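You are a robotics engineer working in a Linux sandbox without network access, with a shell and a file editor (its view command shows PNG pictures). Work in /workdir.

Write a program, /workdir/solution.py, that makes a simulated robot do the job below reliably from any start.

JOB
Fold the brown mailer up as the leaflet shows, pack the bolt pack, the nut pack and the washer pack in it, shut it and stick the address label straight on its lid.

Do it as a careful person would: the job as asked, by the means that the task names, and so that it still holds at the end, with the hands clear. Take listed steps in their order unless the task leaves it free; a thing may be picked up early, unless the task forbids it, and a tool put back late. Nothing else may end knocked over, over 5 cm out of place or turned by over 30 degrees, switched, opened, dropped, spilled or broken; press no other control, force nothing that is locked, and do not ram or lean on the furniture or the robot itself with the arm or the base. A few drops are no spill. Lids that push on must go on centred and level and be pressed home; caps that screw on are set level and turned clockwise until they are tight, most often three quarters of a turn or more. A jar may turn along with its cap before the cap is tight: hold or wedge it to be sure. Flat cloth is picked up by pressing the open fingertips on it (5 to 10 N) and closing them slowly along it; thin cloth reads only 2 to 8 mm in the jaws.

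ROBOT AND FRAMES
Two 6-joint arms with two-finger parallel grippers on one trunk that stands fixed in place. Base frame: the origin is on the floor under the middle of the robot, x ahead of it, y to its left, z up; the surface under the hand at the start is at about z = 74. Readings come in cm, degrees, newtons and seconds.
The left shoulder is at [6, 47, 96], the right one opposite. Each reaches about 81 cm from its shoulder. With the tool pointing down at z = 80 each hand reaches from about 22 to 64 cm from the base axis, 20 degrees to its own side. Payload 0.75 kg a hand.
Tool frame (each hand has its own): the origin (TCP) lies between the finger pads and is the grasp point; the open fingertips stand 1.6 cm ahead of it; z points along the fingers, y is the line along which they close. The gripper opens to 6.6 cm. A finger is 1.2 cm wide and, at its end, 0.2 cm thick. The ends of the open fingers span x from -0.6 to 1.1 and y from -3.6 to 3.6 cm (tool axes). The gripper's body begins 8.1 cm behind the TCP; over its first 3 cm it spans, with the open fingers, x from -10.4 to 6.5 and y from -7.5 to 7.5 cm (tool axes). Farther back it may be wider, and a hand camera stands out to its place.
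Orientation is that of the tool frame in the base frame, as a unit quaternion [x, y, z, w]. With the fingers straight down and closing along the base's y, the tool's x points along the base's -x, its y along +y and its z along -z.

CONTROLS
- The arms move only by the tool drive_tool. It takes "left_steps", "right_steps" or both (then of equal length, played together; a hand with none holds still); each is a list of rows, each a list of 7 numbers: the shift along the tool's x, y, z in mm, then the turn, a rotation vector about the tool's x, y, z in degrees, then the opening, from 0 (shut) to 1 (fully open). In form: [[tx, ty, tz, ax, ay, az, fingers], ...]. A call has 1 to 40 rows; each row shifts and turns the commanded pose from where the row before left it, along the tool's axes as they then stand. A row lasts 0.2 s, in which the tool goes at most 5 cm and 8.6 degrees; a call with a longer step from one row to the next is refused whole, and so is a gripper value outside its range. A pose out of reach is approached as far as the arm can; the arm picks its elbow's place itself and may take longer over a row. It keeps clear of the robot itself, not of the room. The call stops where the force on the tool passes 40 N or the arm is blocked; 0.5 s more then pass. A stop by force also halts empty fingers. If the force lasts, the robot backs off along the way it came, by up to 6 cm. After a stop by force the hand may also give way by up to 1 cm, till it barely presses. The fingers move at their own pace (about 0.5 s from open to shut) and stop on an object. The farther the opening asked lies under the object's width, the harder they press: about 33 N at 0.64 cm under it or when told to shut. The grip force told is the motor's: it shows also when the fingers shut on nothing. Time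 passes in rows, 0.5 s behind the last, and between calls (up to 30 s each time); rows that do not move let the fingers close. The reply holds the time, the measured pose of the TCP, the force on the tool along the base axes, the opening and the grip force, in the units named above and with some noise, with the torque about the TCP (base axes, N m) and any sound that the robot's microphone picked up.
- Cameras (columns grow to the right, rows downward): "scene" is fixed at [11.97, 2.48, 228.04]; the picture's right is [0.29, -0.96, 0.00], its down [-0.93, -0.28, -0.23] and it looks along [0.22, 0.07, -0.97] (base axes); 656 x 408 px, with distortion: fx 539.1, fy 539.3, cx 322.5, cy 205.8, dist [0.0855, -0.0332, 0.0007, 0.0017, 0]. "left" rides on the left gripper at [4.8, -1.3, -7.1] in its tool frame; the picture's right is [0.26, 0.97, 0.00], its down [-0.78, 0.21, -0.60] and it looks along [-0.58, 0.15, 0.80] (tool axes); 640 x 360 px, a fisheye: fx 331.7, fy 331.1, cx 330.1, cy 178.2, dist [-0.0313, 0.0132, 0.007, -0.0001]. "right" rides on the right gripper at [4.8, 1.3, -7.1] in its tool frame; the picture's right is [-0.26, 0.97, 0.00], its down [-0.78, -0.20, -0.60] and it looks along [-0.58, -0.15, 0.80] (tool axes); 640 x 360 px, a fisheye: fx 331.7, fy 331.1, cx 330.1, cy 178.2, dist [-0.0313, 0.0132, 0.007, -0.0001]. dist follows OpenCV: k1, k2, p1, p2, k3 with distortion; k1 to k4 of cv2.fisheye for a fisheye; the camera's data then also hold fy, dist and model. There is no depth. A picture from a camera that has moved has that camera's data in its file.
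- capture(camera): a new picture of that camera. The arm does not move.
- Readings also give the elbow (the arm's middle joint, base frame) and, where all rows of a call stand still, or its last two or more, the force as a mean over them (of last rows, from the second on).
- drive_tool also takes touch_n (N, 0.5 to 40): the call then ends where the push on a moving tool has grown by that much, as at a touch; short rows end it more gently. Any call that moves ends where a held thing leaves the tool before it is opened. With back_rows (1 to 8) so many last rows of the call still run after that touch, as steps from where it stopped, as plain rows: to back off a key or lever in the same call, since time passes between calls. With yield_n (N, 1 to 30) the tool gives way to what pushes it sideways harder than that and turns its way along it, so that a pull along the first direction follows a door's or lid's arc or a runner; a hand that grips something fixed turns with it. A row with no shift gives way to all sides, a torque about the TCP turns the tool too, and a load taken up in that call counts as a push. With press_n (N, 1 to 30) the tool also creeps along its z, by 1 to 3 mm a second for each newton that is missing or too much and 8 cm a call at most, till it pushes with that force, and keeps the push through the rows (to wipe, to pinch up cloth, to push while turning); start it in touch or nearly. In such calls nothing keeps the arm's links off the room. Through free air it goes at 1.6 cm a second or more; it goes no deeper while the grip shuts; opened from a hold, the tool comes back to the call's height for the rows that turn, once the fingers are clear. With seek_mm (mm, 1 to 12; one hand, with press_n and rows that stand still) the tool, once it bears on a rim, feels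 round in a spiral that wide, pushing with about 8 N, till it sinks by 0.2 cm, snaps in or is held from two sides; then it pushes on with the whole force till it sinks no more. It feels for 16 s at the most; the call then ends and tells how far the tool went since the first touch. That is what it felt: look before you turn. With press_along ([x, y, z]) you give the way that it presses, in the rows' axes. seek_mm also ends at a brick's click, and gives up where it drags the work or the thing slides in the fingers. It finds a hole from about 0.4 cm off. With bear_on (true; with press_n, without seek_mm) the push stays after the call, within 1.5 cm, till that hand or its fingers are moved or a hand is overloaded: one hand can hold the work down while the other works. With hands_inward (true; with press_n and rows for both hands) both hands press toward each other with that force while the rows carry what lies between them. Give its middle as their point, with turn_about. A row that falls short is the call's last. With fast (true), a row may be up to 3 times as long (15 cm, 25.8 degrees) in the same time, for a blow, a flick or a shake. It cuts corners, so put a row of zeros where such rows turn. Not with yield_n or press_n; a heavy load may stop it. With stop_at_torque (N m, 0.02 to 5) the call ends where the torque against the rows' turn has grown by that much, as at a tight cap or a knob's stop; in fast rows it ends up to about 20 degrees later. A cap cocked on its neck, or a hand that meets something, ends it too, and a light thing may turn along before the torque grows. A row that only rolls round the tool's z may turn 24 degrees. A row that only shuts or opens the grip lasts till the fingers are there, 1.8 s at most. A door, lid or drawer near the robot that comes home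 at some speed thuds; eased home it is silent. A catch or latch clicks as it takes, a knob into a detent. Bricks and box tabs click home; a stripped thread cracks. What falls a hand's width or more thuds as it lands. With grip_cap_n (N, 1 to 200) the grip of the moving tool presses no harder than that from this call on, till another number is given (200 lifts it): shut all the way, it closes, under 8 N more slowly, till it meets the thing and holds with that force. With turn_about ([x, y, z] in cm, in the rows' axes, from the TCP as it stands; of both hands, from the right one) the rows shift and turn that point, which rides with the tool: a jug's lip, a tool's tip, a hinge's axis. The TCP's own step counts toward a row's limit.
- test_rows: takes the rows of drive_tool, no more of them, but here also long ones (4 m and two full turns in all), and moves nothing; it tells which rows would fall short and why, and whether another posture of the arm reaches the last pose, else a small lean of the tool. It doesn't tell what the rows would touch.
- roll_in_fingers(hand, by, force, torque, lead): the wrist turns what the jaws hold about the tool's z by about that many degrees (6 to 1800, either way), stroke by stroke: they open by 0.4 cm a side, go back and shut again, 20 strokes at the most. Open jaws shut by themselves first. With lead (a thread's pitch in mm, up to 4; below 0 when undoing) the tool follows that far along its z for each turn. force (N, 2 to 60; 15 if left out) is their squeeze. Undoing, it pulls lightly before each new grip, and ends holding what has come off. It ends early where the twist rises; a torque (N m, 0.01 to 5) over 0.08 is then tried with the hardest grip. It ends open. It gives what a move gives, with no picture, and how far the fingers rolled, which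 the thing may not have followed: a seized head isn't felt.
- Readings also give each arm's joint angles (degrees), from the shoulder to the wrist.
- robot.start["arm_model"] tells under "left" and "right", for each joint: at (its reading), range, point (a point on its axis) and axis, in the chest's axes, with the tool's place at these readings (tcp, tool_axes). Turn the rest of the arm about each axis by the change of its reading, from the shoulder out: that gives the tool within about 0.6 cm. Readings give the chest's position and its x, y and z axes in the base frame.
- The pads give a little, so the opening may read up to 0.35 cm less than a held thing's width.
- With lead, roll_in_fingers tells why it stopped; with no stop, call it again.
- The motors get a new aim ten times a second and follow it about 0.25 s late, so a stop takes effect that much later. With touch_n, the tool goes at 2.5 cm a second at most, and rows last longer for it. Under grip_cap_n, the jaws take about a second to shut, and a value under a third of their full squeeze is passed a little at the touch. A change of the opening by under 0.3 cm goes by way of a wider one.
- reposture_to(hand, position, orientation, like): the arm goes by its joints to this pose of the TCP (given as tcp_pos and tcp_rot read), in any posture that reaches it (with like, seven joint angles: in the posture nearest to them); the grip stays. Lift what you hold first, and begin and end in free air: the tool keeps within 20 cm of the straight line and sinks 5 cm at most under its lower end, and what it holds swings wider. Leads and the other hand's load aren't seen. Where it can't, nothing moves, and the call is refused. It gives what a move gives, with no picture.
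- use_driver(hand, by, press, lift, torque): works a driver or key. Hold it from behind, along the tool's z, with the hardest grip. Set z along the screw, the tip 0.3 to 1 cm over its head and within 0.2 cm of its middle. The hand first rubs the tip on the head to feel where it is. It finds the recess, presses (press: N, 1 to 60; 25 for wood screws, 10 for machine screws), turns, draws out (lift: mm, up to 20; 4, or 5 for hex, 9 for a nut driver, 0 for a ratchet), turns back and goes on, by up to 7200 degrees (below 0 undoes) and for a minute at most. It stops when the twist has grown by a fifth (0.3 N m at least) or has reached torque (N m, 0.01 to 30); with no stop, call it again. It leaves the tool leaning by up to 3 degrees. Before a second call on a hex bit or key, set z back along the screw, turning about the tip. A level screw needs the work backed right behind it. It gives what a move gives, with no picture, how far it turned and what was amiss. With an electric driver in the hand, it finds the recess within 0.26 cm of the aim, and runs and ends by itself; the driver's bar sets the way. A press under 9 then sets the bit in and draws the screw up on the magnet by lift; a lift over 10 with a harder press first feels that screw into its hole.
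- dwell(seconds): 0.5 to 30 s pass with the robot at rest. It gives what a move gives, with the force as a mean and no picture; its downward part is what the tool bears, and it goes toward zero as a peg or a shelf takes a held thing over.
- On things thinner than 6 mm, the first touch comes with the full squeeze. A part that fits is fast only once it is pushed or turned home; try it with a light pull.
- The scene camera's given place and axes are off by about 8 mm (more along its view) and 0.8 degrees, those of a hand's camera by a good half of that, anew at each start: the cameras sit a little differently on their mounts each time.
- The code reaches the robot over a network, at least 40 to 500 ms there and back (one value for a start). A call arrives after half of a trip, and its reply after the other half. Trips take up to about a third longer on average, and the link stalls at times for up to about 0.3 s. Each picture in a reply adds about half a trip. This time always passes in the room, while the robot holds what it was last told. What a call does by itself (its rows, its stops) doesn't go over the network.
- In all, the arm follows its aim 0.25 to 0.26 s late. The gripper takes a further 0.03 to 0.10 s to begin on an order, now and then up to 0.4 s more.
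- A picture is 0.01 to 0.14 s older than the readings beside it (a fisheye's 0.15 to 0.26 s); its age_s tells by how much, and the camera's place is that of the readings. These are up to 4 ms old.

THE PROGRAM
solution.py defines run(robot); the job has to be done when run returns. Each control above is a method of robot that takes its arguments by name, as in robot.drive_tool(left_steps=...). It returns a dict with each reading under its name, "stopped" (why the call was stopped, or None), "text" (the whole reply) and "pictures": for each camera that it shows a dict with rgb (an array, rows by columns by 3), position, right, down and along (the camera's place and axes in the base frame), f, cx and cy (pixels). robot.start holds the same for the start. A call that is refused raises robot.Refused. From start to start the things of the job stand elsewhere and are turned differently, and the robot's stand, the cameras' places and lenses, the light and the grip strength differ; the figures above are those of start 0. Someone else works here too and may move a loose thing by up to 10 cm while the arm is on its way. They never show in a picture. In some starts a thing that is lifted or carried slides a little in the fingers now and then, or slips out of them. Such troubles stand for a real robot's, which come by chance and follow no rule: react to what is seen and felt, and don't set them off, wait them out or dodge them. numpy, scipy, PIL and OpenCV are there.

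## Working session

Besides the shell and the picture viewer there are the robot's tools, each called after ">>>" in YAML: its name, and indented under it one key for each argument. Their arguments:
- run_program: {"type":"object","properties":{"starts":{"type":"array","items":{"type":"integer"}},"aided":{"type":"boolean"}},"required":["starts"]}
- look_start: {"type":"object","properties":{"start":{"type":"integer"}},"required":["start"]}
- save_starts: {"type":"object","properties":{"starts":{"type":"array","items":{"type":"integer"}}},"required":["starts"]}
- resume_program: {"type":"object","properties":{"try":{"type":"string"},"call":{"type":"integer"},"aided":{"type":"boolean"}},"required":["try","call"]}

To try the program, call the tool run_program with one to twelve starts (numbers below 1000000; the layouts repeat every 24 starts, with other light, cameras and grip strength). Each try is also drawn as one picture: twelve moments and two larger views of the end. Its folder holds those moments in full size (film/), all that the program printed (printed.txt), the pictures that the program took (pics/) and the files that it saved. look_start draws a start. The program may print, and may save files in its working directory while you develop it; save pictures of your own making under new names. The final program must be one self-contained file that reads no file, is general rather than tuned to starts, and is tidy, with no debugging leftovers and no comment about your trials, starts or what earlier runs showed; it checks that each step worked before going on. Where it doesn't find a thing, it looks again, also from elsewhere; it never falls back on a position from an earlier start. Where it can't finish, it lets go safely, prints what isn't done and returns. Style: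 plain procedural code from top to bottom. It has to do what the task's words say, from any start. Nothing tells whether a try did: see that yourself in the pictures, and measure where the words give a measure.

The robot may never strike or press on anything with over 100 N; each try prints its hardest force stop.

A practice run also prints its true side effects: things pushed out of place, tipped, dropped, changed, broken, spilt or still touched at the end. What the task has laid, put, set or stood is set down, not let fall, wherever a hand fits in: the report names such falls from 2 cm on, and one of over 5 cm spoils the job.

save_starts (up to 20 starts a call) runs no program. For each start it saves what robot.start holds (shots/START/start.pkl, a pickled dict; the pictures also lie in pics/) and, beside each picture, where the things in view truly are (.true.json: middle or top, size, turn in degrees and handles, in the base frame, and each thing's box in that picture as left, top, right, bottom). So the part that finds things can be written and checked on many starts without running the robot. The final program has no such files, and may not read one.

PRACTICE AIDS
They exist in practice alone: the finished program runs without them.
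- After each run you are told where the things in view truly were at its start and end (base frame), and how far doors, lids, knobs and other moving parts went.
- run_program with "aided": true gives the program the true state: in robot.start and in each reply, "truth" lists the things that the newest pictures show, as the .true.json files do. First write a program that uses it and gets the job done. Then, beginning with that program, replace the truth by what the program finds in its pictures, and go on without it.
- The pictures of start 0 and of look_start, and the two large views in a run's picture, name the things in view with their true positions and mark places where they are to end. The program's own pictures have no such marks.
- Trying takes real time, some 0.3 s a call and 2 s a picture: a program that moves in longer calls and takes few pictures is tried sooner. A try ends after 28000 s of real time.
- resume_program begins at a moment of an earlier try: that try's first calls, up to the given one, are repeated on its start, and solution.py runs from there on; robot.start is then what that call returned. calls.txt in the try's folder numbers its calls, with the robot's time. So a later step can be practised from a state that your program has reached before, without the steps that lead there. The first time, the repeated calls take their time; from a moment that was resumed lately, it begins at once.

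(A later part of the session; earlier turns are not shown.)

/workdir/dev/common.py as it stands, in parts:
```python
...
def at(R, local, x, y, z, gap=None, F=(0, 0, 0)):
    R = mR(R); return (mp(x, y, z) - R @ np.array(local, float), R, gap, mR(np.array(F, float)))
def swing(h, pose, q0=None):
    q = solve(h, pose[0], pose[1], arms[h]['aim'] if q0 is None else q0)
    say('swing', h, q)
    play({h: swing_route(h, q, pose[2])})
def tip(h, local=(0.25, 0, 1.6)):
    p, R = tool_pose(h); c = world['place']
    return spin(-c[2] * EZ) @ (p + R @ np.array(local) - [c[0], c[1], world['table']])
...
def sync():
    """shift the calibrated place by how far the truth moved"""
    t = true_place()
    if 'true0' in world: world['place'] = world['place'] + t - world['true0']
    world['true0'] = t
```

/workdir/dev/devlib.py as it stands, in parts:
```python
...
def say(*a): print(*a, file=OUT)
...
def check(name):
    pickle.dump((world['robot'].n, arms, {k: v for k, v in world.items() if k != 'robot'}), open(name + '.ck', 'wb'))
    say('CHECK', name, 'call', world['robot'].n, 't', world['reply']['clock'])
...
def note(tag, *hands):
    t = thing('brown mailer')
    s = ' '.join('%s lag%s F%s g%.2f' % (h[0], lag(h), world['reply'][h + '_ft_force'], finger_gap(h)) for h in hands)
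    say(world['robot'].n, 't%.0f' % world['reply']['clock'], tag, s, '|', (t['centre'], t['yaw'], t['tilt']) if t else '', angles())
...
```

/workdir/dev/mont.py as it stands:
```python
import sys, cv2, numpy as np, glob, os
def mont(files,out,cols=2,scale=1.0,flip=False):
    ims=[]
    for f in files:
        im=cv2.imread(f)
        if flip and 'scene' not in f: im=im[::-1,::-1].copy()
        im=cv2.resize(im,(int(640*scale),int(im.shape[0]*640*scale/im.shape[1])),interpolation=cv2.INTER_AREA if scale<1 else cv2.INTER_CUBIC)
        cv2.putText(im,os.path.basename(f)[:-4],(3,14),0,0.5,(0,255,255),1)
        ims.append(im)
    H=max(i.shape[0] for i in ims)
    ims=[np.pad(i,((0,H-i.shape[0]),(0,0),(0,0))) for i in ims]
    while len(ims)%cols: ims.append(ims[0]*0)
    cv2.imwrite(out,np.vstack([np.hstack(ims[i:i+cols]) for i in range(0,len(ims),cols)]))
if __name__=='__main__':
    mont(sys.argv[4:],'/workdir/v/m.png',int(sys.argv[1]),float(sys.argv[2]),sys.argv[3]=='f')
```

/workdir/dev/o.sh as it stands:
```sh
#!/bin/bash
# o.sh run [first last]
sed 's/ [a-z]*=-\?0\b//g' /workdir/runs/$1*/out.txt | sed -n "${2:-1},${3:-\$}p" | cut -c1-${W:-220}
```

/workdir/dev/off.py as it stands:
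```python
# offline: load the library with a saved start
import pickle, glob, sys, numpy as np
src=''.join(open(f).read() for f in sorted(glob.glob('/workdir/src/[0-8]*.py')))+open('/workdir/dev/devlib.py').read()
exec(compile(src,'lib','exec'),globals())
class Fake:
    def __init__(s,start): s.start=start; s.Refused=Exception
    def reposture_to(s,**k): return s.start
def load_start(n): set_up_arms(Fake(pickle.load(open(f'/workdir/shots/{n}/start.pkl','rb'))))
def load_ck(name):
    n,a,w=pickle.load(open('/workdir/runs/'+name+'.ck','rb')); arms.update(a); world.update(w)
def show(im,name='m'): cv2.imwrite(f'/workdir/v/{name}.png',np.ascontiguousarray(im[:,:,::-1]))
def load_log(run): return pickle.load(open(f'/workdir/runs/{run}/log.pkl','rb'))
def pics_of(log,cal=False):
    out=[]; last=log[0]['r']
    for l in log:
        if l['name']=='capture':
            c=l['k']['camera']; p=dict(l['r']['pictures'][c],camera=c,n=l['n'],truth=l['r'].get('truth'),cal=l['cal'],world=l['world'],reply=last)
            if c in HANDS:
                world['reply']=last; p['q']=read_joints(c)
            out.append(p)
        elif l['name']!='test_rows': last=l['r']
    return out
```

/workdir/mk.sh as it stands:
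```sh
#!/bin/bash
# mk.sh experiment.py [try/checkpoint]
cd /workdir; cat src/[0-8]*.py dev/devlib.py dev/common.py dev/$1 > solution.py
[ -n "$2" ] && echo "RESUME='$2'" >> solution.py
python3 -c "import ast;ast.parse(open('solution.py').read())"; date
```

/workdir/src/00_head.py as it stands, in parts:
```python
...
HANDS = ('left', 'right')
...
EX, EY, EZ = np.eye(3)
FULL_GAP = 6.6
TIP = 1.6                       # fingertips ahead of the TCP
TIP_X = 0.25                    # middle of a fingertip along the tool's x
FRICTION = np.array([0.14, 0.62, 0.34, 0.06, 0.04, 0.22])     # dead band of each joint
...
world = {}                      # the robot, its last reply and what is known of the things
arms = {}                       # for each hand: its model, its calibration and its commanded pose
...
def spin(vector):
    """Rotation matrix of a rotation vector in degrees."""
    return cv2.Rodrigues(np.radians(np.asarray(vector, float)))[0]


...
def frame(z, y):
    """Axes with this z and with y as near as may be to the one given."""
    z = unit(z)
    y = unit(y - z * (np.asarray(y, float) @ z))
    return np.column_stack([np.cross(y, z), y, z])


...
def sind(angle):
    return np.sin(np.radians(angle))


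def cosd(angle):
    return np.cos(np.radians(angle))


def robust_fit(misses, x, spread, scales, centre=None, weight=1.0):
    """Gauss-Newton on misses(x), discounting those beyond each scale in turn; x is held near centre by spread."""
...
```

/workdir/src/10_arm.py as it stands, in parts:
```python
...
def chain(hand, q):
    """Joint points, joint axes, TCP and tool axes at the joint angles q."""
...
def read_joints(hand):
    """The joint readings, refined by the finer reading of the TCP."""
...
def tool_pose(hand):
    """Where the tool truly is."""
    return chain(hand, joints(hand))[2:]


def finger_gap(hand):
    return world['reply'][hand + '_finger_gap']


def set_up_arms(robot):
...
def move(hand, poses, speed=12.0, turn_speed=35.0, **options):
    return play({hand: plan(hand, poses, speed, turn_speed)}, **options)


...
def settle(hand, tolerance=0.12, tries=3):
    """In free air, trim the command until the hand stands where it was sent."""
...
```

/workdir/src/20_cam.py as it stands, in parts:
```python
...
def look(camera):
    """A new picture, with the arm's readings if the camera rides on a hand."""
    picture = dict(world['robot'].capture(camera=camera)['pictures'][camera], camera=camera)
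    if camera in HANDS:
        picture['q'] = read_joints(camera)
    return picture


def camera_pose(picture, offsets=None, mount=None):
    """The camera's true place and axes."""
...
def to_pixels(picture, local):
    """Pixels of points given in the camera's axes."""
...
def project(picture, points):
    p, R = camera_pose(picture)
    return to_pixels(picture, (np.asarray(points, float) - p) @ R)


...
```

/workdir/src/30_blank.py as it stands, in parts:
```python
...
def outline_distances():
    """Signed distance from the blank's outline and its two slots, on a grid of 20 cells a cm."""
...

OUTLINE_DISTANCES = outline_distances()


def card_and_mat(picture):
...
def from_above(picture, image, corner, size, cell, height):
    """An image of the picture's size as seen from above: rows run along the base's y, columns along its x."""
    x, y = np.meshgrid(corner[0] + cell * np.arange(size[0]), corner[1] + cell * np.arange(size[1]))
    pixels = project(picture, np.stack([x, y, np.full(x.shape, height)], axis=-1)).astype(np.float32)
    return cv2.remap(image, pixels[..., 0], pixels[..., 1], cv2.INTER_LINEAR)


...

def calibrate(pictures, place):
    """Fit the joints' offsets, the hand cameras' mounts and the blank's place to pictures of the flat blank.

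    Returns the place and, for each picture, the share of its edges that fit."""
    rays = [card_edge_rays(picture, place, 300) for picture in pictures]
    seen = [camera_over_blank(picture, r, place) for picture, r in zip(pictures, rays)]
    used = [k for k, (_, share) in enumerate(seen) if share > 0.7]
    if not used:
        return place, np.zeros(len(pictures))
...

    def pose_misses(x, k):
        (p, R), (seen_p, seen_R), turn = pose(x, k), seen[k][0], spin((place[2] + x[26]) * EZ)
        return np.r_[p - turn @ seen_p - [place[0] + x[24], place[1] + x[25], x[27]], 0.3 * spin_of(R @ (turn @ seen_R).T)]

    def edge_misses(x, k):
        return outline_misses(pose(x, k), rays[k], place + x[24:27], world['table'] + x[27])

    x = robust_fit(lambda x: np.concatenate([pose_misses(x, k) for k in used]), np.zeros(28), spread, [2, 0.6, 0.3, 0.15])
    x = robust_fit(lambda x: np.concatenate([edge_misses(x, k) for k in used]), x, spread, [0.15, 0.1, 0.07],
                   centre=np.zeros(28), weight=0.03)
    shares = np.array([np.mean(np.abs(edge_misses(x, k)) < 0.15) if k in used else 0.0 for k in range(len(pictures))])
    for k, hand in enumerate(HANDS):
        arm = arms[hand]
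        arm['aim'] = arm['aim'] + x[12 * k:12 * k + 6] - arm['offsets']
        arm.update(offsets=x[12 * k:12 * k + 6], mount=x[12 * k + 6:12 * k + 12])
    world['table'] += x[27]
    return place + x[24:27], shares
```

```bash
cd /workdir; cat > dev/e8.py <<'E'
def pinch(h, X, Y, sgn, length, leans, f=15, cap=10):
    # leading tip at (X, Y); the edge lies `length` away along -sgn*Y
    def R(lean): return spin(-sgn * lean * EX) @ frame([0, 0, -1], -EY)
    def P(lean, z, gap, cg, f=0): return at(R(lean), (0.25, -sgn * cg / 2, 1.6), X, Y, z, gap, F=(0, 0, -f))
    g = length + 0.55
    swing(h, P(-3, 6, g, g))
    move(h, [P(-3, 1.1, g, g)], 6); settle(h)
    move(h, [P(-3, 0.3, g, g, f)], 2); note('down', h); say(tip(h, (0.25, -g / 2, 1.6)), tip(h, (0.25, g / 2, 1.6)))
    cg = length
    move(h, [P(-3, 0.3, cg - .9, cg - .2, f)], 2.5, grip_cap_n=cap); note('closed', h); look(h)
    cg = finger_gap(h)
    for lean in leans:
        move(h, [P(lean, 0.3, max(0, cg - 1.0), cg, f)], 12, 41); note('lean%d' % lean, h); say(world['reply'][h + '_gripper_force'])
    look(h)
    move(h, [P(lean, 0.3, 6.4, 6.4, f), P(lean, 7, 6.4, 6.4)], 8, 15, grip_cap_n=200); note('open', h)
def main(robot):
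    for h in HANDS: arms[h]['push'] = np.zeros(3)
    world['true0'] = np.array([40.9, -0.7, -88])
    h = 'right'
    pinch(h, 5.5, -4.5, 1, 5.65, (22,)); sync()
    pinch(h, 10.0, 4.4, -1, 5.45, (8, 16, 24, 32)); sync(); look(h)
    RL = frame([sind(40), 0, -cosd(40)], EY); c = (0.85, 0, 1.6)
    swing('left', at(RL, c, -6, 0, 6, 5))
    move('left', [at(RL, c, -6, 0, 1.0)], 6); settle('left'); move('left', [at(RL, c, -6, 0, .55, F=(0, 0, -12))], 2); note('held', 'left')
    RR = frame([-0.2, sind(40), -cosd(40)], -EY); c = (0.85, 3.3, 1.6)
    swing('right', at(RR, c, 5, -11, 7, 6.6))
    move('right', [at(RR, c, 5, -11, 0.8)], 6); settle('right')
    move('right', [at(RR, c, 5, -11, 0.2, F=(0, 0, -1))], 2); note('down', 'right'); say(tip('right', c)); look(h)
    check('down')
    def arc(a, r): return at(RR, c, 5, -5.15 - r * cosd(a), 0.2 + r * sind(a))
    move('right', [arc(0, 4.2)], 2); note('in', 'right'); say(tip('right', c)); look(h)
    last = 0
    for top in (45, 70, 90, 105, 120, 135):
        move('right', [arc(a, 4.0) for a in np.arange(last, top + 1, 5)], 4); note('top%d' % top, 'right')
        last = top - 40
        move('right', [arc(a, 4.0) for a in np.arange(top, last - 1, -5)], 4); note('back', 'right')
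    world['reply'] = robot.dwell(seconds=15); note('dwell'); look(h)
E
./mk.sh e8.py 008_start20/cal
```

```text
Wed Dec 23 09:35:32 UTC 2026
```

>>> resume_program:
  try: "008_start20"
  call: 25
  aided: true

```text
start 20: the program ran to its end; ended at 131 s after 48 calls; force stops 0; side effects: sp box is still touched; picture: runs/014_start20/film.png
truly, at the start (base frame, cm): brown mailer middle [40.9, -0.7, 74.1], turned -88.0 degrees; bolt pack middle [57.6, 14.9, 75.0], turned 19.0 degrees; brown mailer inside top [41.3, -0.7, 74.3], turned -88.0 degrees; nut pack middle [45.2, 23.0, 74.9], turned 88.0 degrees; washer pack middle [64.6, 41.4, 74.9], turned 117.0 degrees; address label middle [50.4, -29.4, 81.5], turned -93.0 degrees; brown mailer right front ear middle [33.7, -11.4, 74.1], turned to -0.0 degrees (shut 90.0, open 0.0); brown mailer front wall middle [33.3, -0.9, 74.1], turned to 0.0 degrees (shut 90.0, open 0.0); brown mailer left front ear middle [33.1, 9.5, 74.1], turned to -0.0 degrees (shut 90.0, open 0.0); brown mailer right outer wall middle [41.2, -11.8, 74.1], turned to -0.0 degrees (shut 90.0, open 0.0); brown mailer left inner wall middle [40.4, 16.0, 74.1], turned to 0.0 degrees (shut 90.0, open 0.0); brown mailer left wall top middle [40.5, 13.2, 74.1], turned to -0.0 degrees (shut 90.0, open 0.0); brown mailer right wall top middle [41.3, -14.6, 74.1], turned to -0.0 degrees (shut 90.0, open 0.0); brown mailer left outer wall middle [40.6, 10.4, 74.1], turned to -0.0 degrees (shut 90.0, open 0.0); brown mailer right inner wall middle [41.3, -17.4, 74.1], turned to 0.0 degrees (shut 90.0, open 0.0); brown mailer right back ear middle [48.7, -11.0, 74.1], turned to 0.0 degrees (shut 90.0, open 0.0)
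truly, at the end (base frame, cm): brown mailer middle [41.3, -1.1, 74.1], turned -86.0 degrees; bolt pack middle [57.6, 14.9, 75.0], turned 19.0 degrees; brown mailer inside top [41.7, -1.0, 74.3], turned -86.0 degrees; nut pack middle [45.2, 23.0, 74.9], turned 88.0 degrees; washer pack middle [64.6, 41.4, 74.9], turned 117.0 degrees; address label middle [50.4, -29.4, 81.5], turned -93.0 degrees; brown mailer left outer wall middle [40.5, 10.0, 74.2], turned to 0.6 degrees (shut 90.0, open 0.0); brown mailer left wall top middle [40.3, 12.8, 74.2], turned to -0.0 degrees (shut 90.0, open 0.0); brown mailer left back ear middle [48.0, 9.9, 74.2], turned to 0.5 degrees (shut 90.0, open 0.0); brown mailer left front ear middle [33.1, 8.8, 74.9], turned to -0.0 degrees (shut 90.0, open 0.0); brown mailer front wall middle [33.8, -1.6, 74.9], turned to 17.6 degrees (shut 90.0, open 0.0); brown mailer right front ear middle [34.6, -12.0, 74.9], turned to 0.0 degrees (shut 90.0, open 0.0); brown mailer back wall middle [48.9, -0.5, 74.2], turned to 0.0 degrees (shut 90.0, open 0.0); brown mailer left inner wall middle [40.1, 15.6, 74.2], turned to -0.0 degrees (shut 90.0, open 0.0); brown mailer right outer wall middle [42.1, -12.1, 74.2], turned to 0.1 degrees (shut 90.0, open 0.0); brown mailer right wall top middle [42.3, -15.0, 74.2], turned to 0.2 degrees (shut 90.0, open 0.0)
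truly, parts that move: brown mailer right front ear turns from 90 (shut) to 0 (open) degrees: -0 at the start, -0 to -0 on the way, 0 at the end; brown mailer front wall turns from 90 (shut) to 0 (open) degrees: 0 at the start, 0 to 41.1 on the way, 17.6 at the end; brown mailer left front ear turns from 90 (shut) to 0 (open) degrees: -0 at the start, -0 to -0 on the way, -0 at the end; brown mailer right outer wall turns from 90 (shut) to 0 (open) degrees: -0 at the start, -0 to 0.1 on the way, 0.1 at the end; brown mailer left inner wall turns from 90 (shut) to 0 (open) degrees: 0 at the start, 0 to 0 on the way, -0 at the end; brown mailer left wall top turns from 90 (shut) to 0 (open) degrees: -0 at the start, -0 to -0 on the way, -0 at the end; brown mailer right wall top turns from 90 (shut) to 0 (open) degrees: -0 at the start, -0 to 0.2 on the way, 0.2 at the end; brown mailer left outer wall turns from 90 (shut) to 0 (open) degrees: -0 at the start, -0 to 0.6 on the way, 0.6 at the end
```

```bash
cd /workdir; dev/o.sh 014;  python3 dev/mont.py 3 1 f $(ls runs/014_start20/pics/*_right.png | sort | tail -9)
```

```text
swing right [ 56.65  37.19  82.63  -2.93  58.56 -33.16]
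29 t49 down r lag[-0.01 -0.19  0.  ] F[-4.2, -8.4, 20.4] g6.18 | ([40.9, -0.7, 74.1], -88.0, 0)
[ 5.71 -4.52  0.29] [  5.7  -10.72  -0.01]
30 t50 closed r lag[-0.12 -0.16 -0.  ] F[-9.0, -11.5, 22.9] g5.56 | ([40.8, -0.7, 74.1], -88.0, 0)
32 t52 lean22 r lag[ 0.02 -0.14 -0.02] F[-4.9, -6.0, 20.0] g5.43 | ([40.9, -0.6, 74.1], -88.0, 0) fw=28
9.4
34 t54 open r lag[-0.    0.11 -0.28] F[0.3, 1.2, -5.6] g6.37 | ([41.0, -0.6, 74.2], -88.0, 0) fw=8
swing right [ 39.72  56.44  45.56   1.85  80.39 -51.93]
40 t62 down r lag[-0.01  0.06  0.04] F[3.8, 4.0, 16.7] g5.91 | ([41.0, -0.6, 74.2], -88.0, 0) fw=8
[ 9.94 10.4   0.04] [9.95 4.4  0.32]
41 t63 closed r lag[ 0.11 -0.1   0.01] F[12.5, 9.5, 9.3] g5.40 | ([41.0, -0.7, 74.2], -88.0, 0) fw=8
43 t64 lean8 r lag[-0.02 -0.17  0.02] F[8.1, 5.9, 11.0] g5.37 | ([41.0, -0.8, 74.1], -89.0, 0) bw=9 fw=8 rbe=12
7.8
44 t65 lean16 r lag[-0.33 -0.13 -0.09] F[8.5, 4.9, 11.2] g4.54 | ([41.1, -0.8, 74.2], -89.0, 0) fw=8
0.1
45 t66 lean24 r lag[-0.31 -0.13 -0.14] F[4.1, 4.8, 11.8] g4.32 | ([41.1, -0.8, 74.2], -89.0, 0) fw=8
0.1
46 t67 lean32 r lag[-0.31 -0.11 -0.19] F[3.8, 4.4, 11.7] g4.29 | ([41.1, -0.8, 74.2], -89.0, 0) fw=8
0.0
48 t69 open r lag[-0.03 -0.09 -0.39] F[0.2, 0.7, -5.3] g6.40 | ([40.5, -1.1, 74.2], -89.0, 0) fw=8
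swing left [ 39.54  36.44  94.15  57.46  35.81 -94.47]
52 t75 held l lag[0.14 0.08 0.03] F[-3.5, 5.6, 18.3] g5.00 | ([40.5, -1.1, 74.1], -89.0, 0) fw=8
swing right [ 70.43  24.79 110.44 -64.88  35.57  37.31]
56 t81 down r lag[-0.   -0.07 -0.07] F[-1.7, -6.6, 7.5] g6.37 | ([40.6, -1.1, 74.1], -89.0, 0) fw=8
[  5.07 -11.     0.13]
CHECK down call 57 t 80.6
58 t82 in r lag[-1.18  0.62 -0.01] F[-8.6, -7.6, 12.3] g6.59 | ([40.6, -1.1, 74.1], -89.0, 0) fw=8
[  4.45 -10.52   0.19]
60 t85 top45 r lag[-1.07  0.03 -1.15] F[-3.6, 1.8, -9.8] g6.59 | ([40.8, -1.2, 74.2], -88.0, 0) fw=28 low=1
61 t88 back r lag[-0.33 -0.11 -0.23] F[-1.2, -2.2, 4.2] g6.59 | ([40.8, -1.2, 74.1], -88.0, 0) fw=12 low=1
62 t91 top70 r lag[-1.27 -0.05 -1.06] F[-5.8, -2.4, -8.7] g6.59 | ([41.3, -1.1, 74.1], -86.0, 0) fw=41 low=1
63 t93 back r lag[ 0.01  0.17 -0.15] F[1.1, 1.2, 3.8] g6.59 | ([41.3, -1.0, 74.1], -86.0, 0) fw=18 low=1
64 t96 top90 r lag[-0.2   0.03 -0.14] F[-3.6, -7.3, 3.1] g6.59 | ([41.3, -1.0, 74.1], -86.0, 0) fw=18 low=1
65 t99 back r lag[ 0.1   0.   -0.06] F[0.9, 1.0, 3.5] g6.59 | ([41.3, -1.0, 74.1], -86.0, 0) fw=18 low=1
66 t102 top105 r lag[-0.25 -0.14 -0.17] F[-4.1, -6.7, 3.5] g6.59 | ([41.3, -1.0, 74.1], -86.0, 0) fw=18 low=1
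67 t104 back r lag[-0.17 -0.05 -0.3 ] F[5.2, 8.0, -5.1] g6.59 | ([41.3, -1.0, 74.1], -86.0, 0) fw=18 low=1
68 t107 top120 r lag[-0.21  0.01 -0.06] F[-4.5, -7.3, 2.6] g6.59 | ([41.3, -1.0, 74.1], -86.0, 0) fw=18 low=1
69 t110 back r lag[-0.09 -0.01 -0.08] F[4.2, 7.3, -4.7] g6.59 | ([41.3, -1.1, 74.1], -86.0, 0) fw=18 low=1
70 t113 top135 r lag[-0.25  0.04 -0.08] F[-4.7, -7.4, 4.3] g6.59 | ([41.3, -1.1, 74.1], -86.0, 0) fw=18 low=1
71 t115 back r lag[-0.08 -0.02 -0.16] F[5.0, 7.9, -4.5] g6.59 | ([41.3, -1.1, 74.1], -86.0, 0) fw=18 low=1
72 t131 dwell  | ([41.3, -1.1, 74.1], -86.0, 0) fw=18 low=1
```

View /workdir/v/m.png

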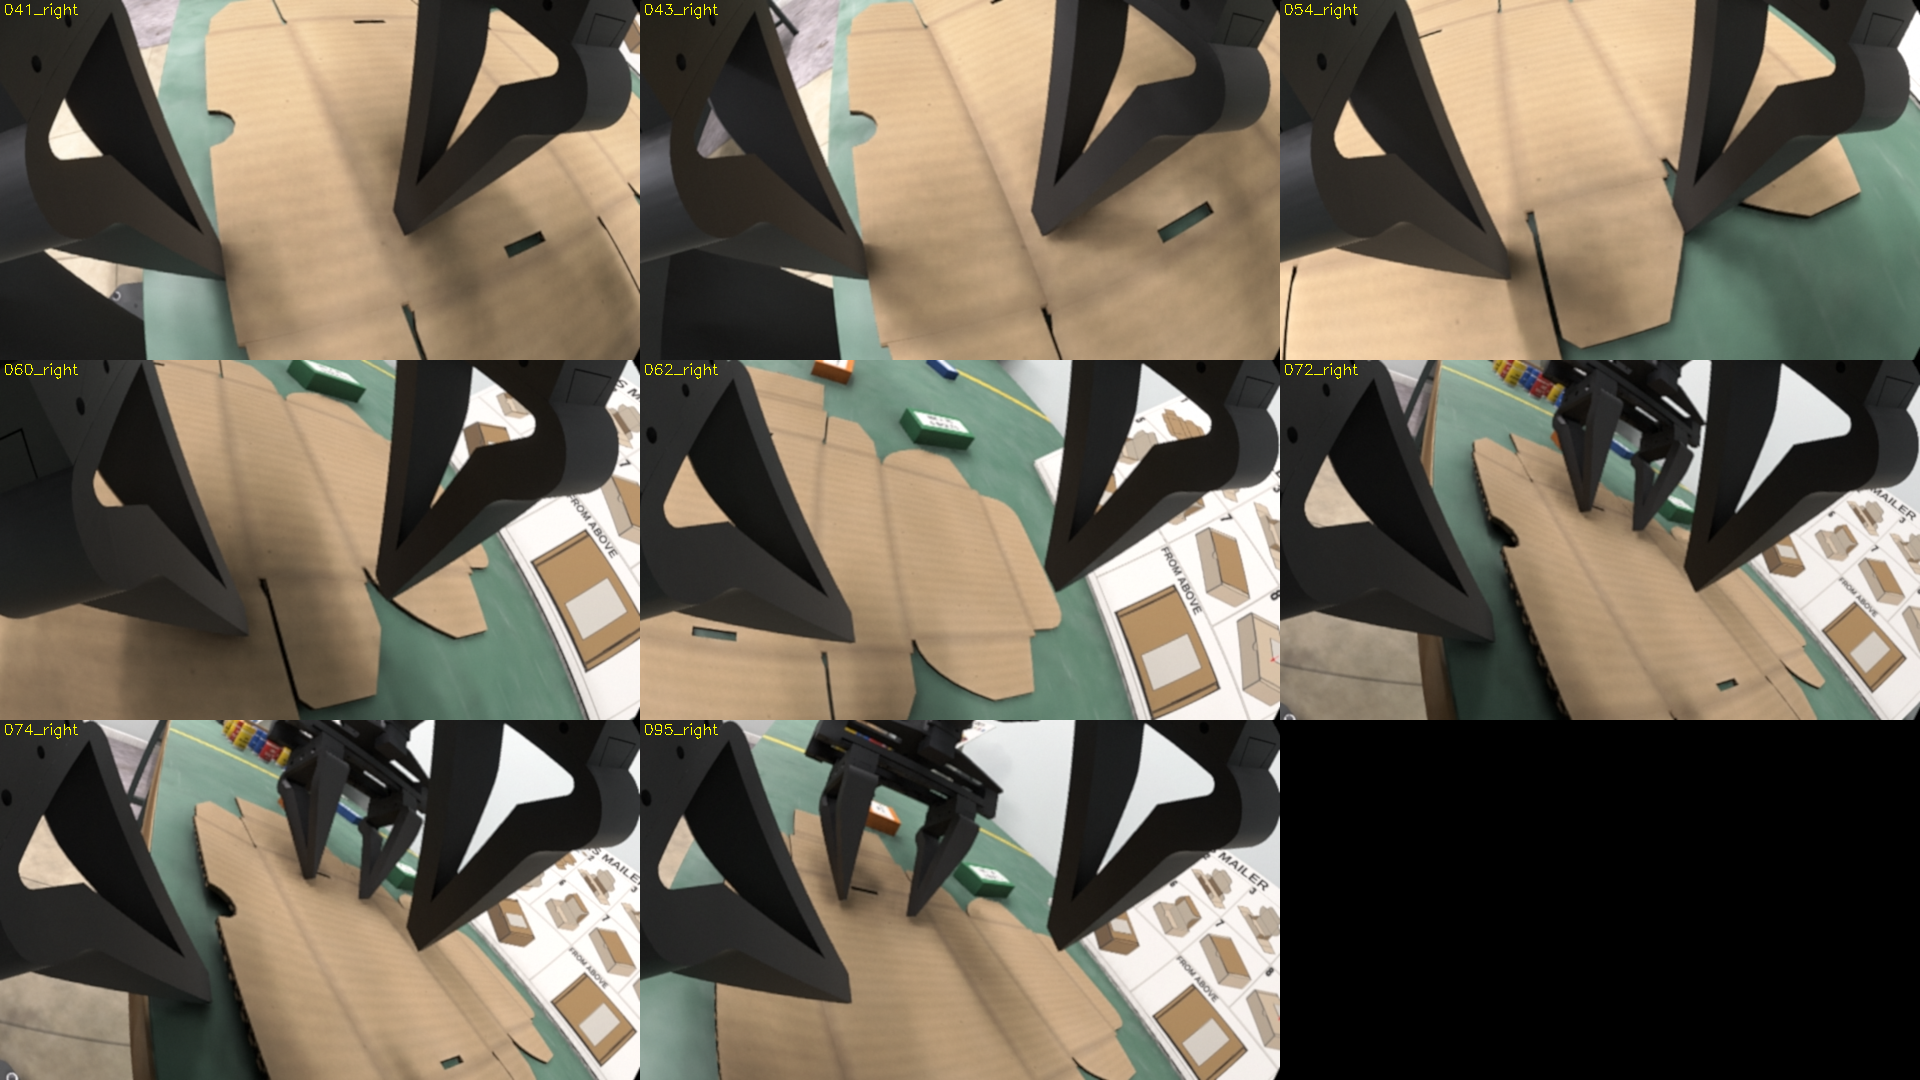

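```bash
cd /workdir; cat > /tmp/a.py <<'E'
exec(open('/workdir/dev/off.py').read())
log=load_log('008_start20'); set_up_arms(Fake(log[0]['r'])); load_ck('008_start20/cal')
P=[p for p in pics_of(log) if p['camera']=='left'][5:9]
ims=[]
for p in P:
    world['reply']=p['reply']; tp,tR=tool_pose('right')
    cp,cR=camera_pose(p); print(tR.T@(cp-tp))
    side=abs((tR.T@(cp-tp))[1])>10
    u,v=np.meshgrid(np.arange(-13,13,1/30),np.arange(-24,3,1/30))
    loc=np.stack([u,0*u,v],-1) if side else np.stack([0*u,u,v],-1)
    px=project(p,loc@tR.T+tp).astype(np.float32)
    im=cv2.remap(p['rgb'],px[...,0],px[...,1],cv2.INTER_CUBIC)
    im=(255*(im/255.)**0.6).astype(np.uint8)
    for k in range(-12,13,2): cv2.line(im,((k+13)*30,0),((k+13)*30,810),(255,0,0) if k else (0,255,0),1); cv2.putText(im,str(k),((k+13)*30+2,805),0,.45,(255,255,0),1)
    for k in range(-22,3,2): cv2.line(im,(0,(k+24)*30),(780,(k+24)*30),(255,0,0) if k else (0,255,0),1); cv2.putText(im,str(k),(2,(k+24)*30-2),0,.45,(255,255,0),1)
    ims.append(im)
show(np.hstack([ims[3],ims[2]]))
show(np.hstack([ims[0],ims[1]]),'m2')
E
python3 /tmp/a.py
```

```text
[-0.22 18.94 -0.67]
[18.92  0.   -0.54]
[28.91  0.05 -0.58]
[-0.08 29.01 -0.4 ]
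```

View /workdir/v/m.png

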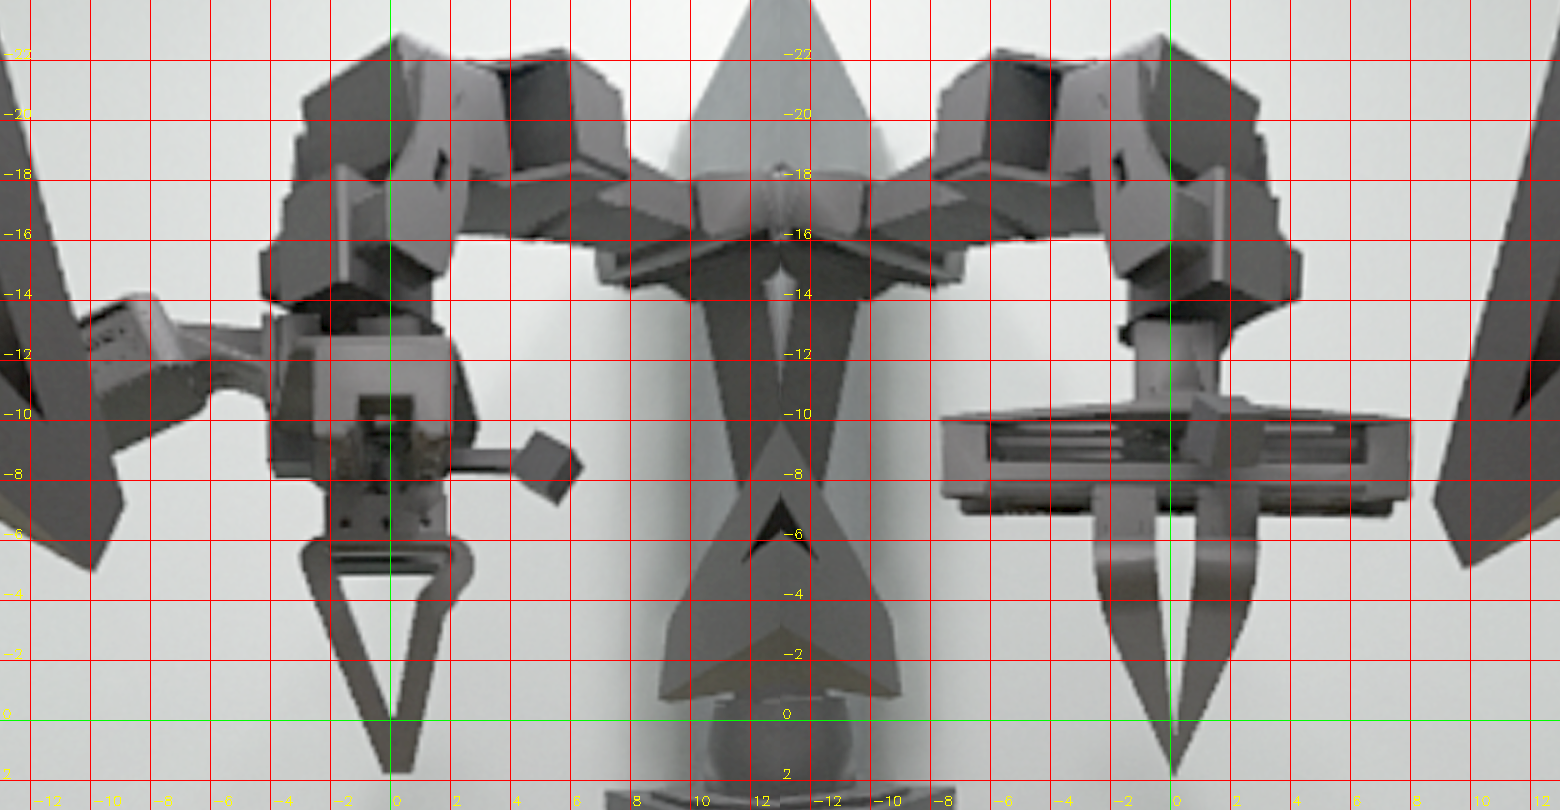

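```bash
cd /workdir; cat > /tmp/a.py <<'E'
exec(open('/workdir/dev/off.py').read())
log=load_log('008_start20'); set_up_arms(Fake(log[0]['r'])); load_ck('008_start20/cal')
PP=pics_of(log)
rows=[]
for h in HANDS:
    p=[p for p in PP if p['camera']==h][0]
    world['reply']=p['reply']; tp,tR=tool_pose(h); g=finger_gap(h)/2
    print(g)
    ims=[]
    for s in (-1,1):
        pts=np.array([[-.28,s*g,1.7],[.72,s*g,1.7],[-.28,s*(g+.1),1.7],[.72,s*(g+.1),1.7],[-.28-.36*2,s*(g+.18),-.3],[.72+.18*2,s*(g+.18),-.3],[.72+.18*2,s*(g+1.0),-.3]])
        px=project(p,pts@tR.T+tp); c=px[:2].mean(0).round().astype(int)
        im=cv2.resize(p['rgb'][c[1]-50:c[1]+50,c[0]-60:c[0]+60],None,fx=5,fy=5,interpolation=cv2.INTER_CUBIC)
        im=(255*(im/255.)**0.6).astype(np.uint8)
        for k,(u,v) in enumerate((px-c+[60.5,50.5])*5): cv2.circle(im,(int(u),int(v)),3,(255,0,0),-1); cv2.putText(im,str(k),(int(u)+4,int(v)),0,.5,(255,255,0),1)
        ims.append(im)
    rows.append(np.hstack(ims))
show(np.vstack(rows))
E
python3 /tmp/a.py
```

```text
3.295
3.295
```

View /workdir/v/m.png

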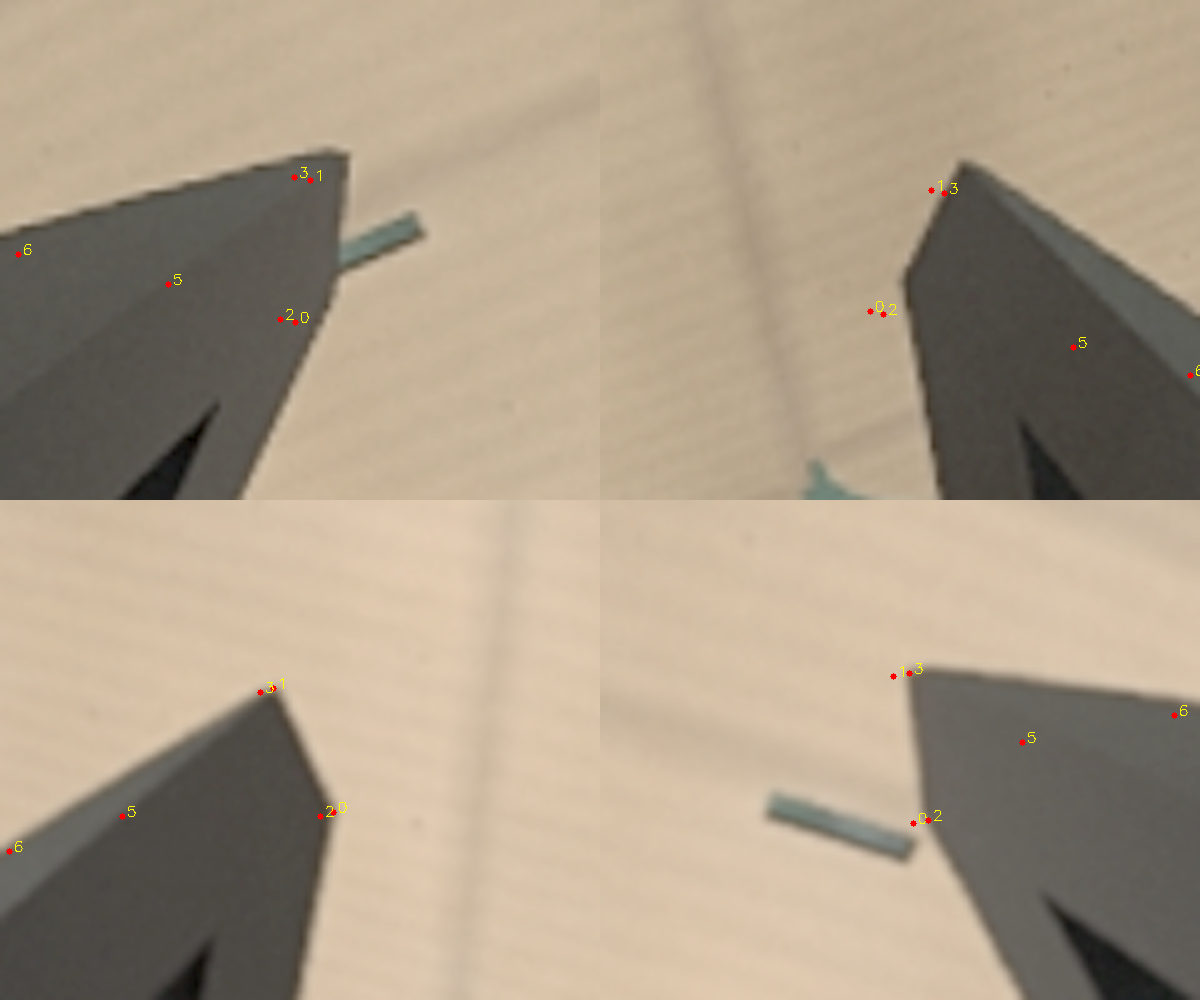

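```bash
cd /workdir; python3 - <<'E'
s=open('src/00_head.py').read()
s=s.replace("TIP = 1.6  ","TIP = 1.7  ").replace("TIP_X = 0.25 ","TIP_X = 0.22 ")
open('src/00_head.py','w').write(s)
s=open('src/30_blank.py').read()
s=s.replace('''def calibrate(pictures, place):''','''def finger_pixels(picture, points, mount):
    """Pixels of points, given in the tool's frame, in a picture of that hand's camera."""
    p, R = chain(picture['camera'], picture['q'])[2:]
    eye, axes = camera_pose(picture, np.zeros(6), mount)
    return to_pixels(picture, (np.asarray(points) @ R.T + p - eye) @ axes)


def find_fingertips(pictures):
    """The middles of one hand's open fingertips in the tool's frame, and the pixels at which its camera shows them."""
    light = np.mean([cv2.GaussianBlur(np.minimum(picture['rgb'].mean(axis=2), 150).astype(np.float32), (0, 0), 1.0)
                     for picture in pictures], axis=0)
    slopes = cv2.Sobel(light, cv2.CV_32F, 1, 0), cv2.Sobel(light, cv2.CV_32F, 0, 1)
    tips, pixels = [], []
    for side in (-1, 1):
        corners = finger_pixels(pictures[0], FINGER_OUTLINE * [1, side, 1], np.zeros(6))
        line = np.concatenate([np.linspace(a, b, 14)[2:-2] for a, b in zip(corners, corners[1:])])
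        along = np.repeat(np.diff(corners, axis=0), 10, axis=0)
        out = np.c_[along[:, 1], -along[:, 0]] / np.linalg.norm(along, axis=1, keepdims=True)
        out *= np.sign(out[15] @ (line[15] - corners.mean(axis=0)))
        best = np.zeros(2)
        for reach, step in ((45, 1.0), (1.5, 0.2)):
            grid = np.arange(-reach, reach + 0.01, step)
            shifts = best + np.stack(np.meshgrid(grid, grid), axis=-1).reshape(-1, 2)
            spots = line + shifts[:, None]
            score = sum(map_coordinates(slopes[k], [spots[..., 1], spots[..., 0]], order=1) * out[:, k] for k in (0, 1))
            best = shifts[np.argmax(score.sum(axis=1))]
        tips.append([TIP_X, side * FULL_GAP / 2, TIP])
        pixels.append(finger_pixels(pictures[0], tips[-1], np.zeros(6)) + best)
    return np.array(tips), np.array(pixels)


def calibrate(pictures, place):''')
s=s.replace('''OUTLINE_DISTANCES = outline_distances()
''','''OUTLINE_DISTANCES = outline_distances()
FINGER_OUTLINE = np.array([(-0.82, 3.43, 0.2), (-0.28, 3.3, 1.7), (0.72, 3.33, 1.7), (0.99, 4.0, 0.2)])
''')
s=s.replace('''    x = robust_fit(lambda x: np.concatenate([pose_misses(x, k) for k in used]), np.zeros(28), spread, [2, 0.6, 0.3, 0.15])
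    x = robust_fit(lambda x: np.concatenate([edge_misses(x, k) for k in used]), x, spread, [0.15, 0.1, 0.07],
                   centre=np.zeros(28), weight=0.03)
''','''    def tip_misses(x):
        return np.concatenate([(finger_pixels(first, tips, x[12 * k + 6:12 * k + 12]) - pixels).ravel() / 30
                               for k, (first, tips, pixels) in enumerate(fingertips)])

    own = [[picture for picture in pictures if picture['camera'] == hand] for hand in HANDS]
    fingertips = [(some[0], *find_fingertips(some)) for some in own]
    x = robust_fit(lambda x: np.concatenate([pose_misses(x, k) for k in used] + [tip_misses(x)] * 2), np.zeros(28), spread,
                   [2, 0.6, 0.3, 0.15])
    x = robust_fit(lambda x: np.concatenate([edge_misses(x, k) for k in used] + [tip_misses(x)] * 100), x, spread,
                   [0.15, 0.1, 0.07], centre=np.zeros(28), weight=0.03)
    world['tip misses'] = tip_misses(x)
''')
open('src/30_blank.py','w').write(s)
E
cat > /tmp/a.py <<'E'
exec(open('/workdir/dev/off.py').read())
D={h:[] for h in HANDS}
for n in range(24):
    load_start(n)
    for h in HANDS:
        p=dict(world['reply']['pictures'][h],camera=h,q=read_joints(h))
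        tips,px=find_fingertips([p])
        D[h].append((px-finger_pixels(p,tips,np.zeros(6))).ravel())
for h in HANDS: 
    d=np.array(D[h]); print(h,np.median(d,0),d.mean(0),d.std(0)); print(d[:6])
log=load_log('008_start20'); set_up_arms(Fake(log[0]['r']))
P=[p for p in pics_of(log) if p['camera']!='scene'][:10]
for d in ([1,-1,1],[-2.5,2,-3]):
    set_up_arms(Fake(log[0]['r']))
    t=time.time()
    pl=np.array([40.9,-.7,-88])+d
    print(calibrate(P,pl),world['table'],time.time()-t, world['tip misses'])
    print([(arms[h]['offsets'], arms[h]['mount']) for h in HANDS])
E
python3 /tmp/a.py
```

```text
left [ 2.  -8.   0.1 -4.2] [-0.36 -5.82 -0.69 -4.57] [10.43 12.2   9.8  10.88]
[[  1.7 -11.9   5.1 -10.5]
 [ -3.1 -13.7  12.1  -9.3]
 [ 16.1   1.7   5.7  -1.1]
 [  6.9 -15.9  -0.9 -14.5]
 [  0.1 -12.5   8.3  -7.5]
 [-31.9 -11.3   9.5   4.3]]
right [-6.3  0.7 -4.7 -3.3] [-7.93  2.55 -2.27 -3.77] [14.63 13.84 11.7  10.27]
[[ 10.9  -4.7  10.9  -5.9]
 [ -9.9  33.3  16.9  -2.9]
 [-14.9 -13.3 -18.1 -16.5]
 [ -6.1  -2.9 -15.3  -1.9]
 [ -5.3  -4.5  20.5 -11.9]
 [ 10.3  11.5 -16.7  19.1]]
(array([ 41.4 ,  -0.66, -88.12]), array([1.  , 0.  , 0.96, 0.99, 0.  , 1.  , 1.  , 1.  , 1.  , 0.94])) 74.00472133537686 1.7461199760437012 [ 0.    0.01 -0.06  0.02  0.02 -0.01 -0.01  0.03]
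[(array([ 1.76,  0.25, -0.23, -3.82, -1.77,  3.5 ]), array([-0.19, -0.2 , -0.37,  0.58,  0.19,  0.21])), (array([ 0.36,  0.2 , -0.36, -1.1 , -0.81,  0.8 ]), array([ 0.15,  0.58, -0.02,  0.23, -0.02,  0.14]))]
(array([ 41.41,  -0.66, -88.11]), array([1.  , 0.  , 0.96, 0.99, 1.  , 1.  , 1.  , 1.  , 1.  , 0.94])) 74.00589783506705 1.852982521057129 [-0.    0.01 -0.05  0.02  0.02 -0.01 -0.01  0.03]
[(array([ 1.78,  0.35, -0.33, -3.92, -1.77,  3.64]), array([-0.18, -0.2 , -0.34,  0.58,  0.16,  0.22])), (array([ 0.35,  0.21, -0.37, -1.1 , -0.81,  0.79]), array([ 0.15,  0.58, -0.02,  0.23, -0.03,  0.13]))]
```

```bash
cd /workdir; cat > /tmp/a.py <<'E'
exec(open('/workdir/dev/off.py').read())
load_start(20); print(arms['left']['limits'], arms['right']['limits'])
ims=[]
for n in (20,9,5,6,0,13):
    load_start(n); p=dict(world['reply']['pictures']['scene'],camera='scene')
    im=from_above(p,p['rgb'],(0,-60),(450,600),0.2,74.0)
    im=np.ascontiguousarray(np.rot90(im,1)[:,::-1])
    for x in range(0,90,10): cv2.line(im,(0,449-5*x),(12,449-5*x),(255,255,0),1); cv2.putText(im,str(x),(14,449-5*x),0,.4,(255,255,0),1)
    for y in range(-50,60,10): cv2.putText(im,str(y),(599-5*(y+60)-6,445),0,.4,(255,255,0),1)
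    cv2.putText(im,str(n),(300,20),0,.7,(0,255,255),2)
    ims.append(im)
show(np.vstack([np.hstack(ims[:3]),np.hstack(ims[3:])]))
E
python3 /tmp/a.py
```

```text
[[-175.  175.]
 [-104.   70.]
 [   2.  178.]
 [-175.  175.]
 [-105.  126.]
 [-175.  175.]] [[-175.  175.]
 [-104.   70.]
 [   2.  178.]
 [-175.  175.]
 [-105.  126.]
 [-175.  175.]]
```

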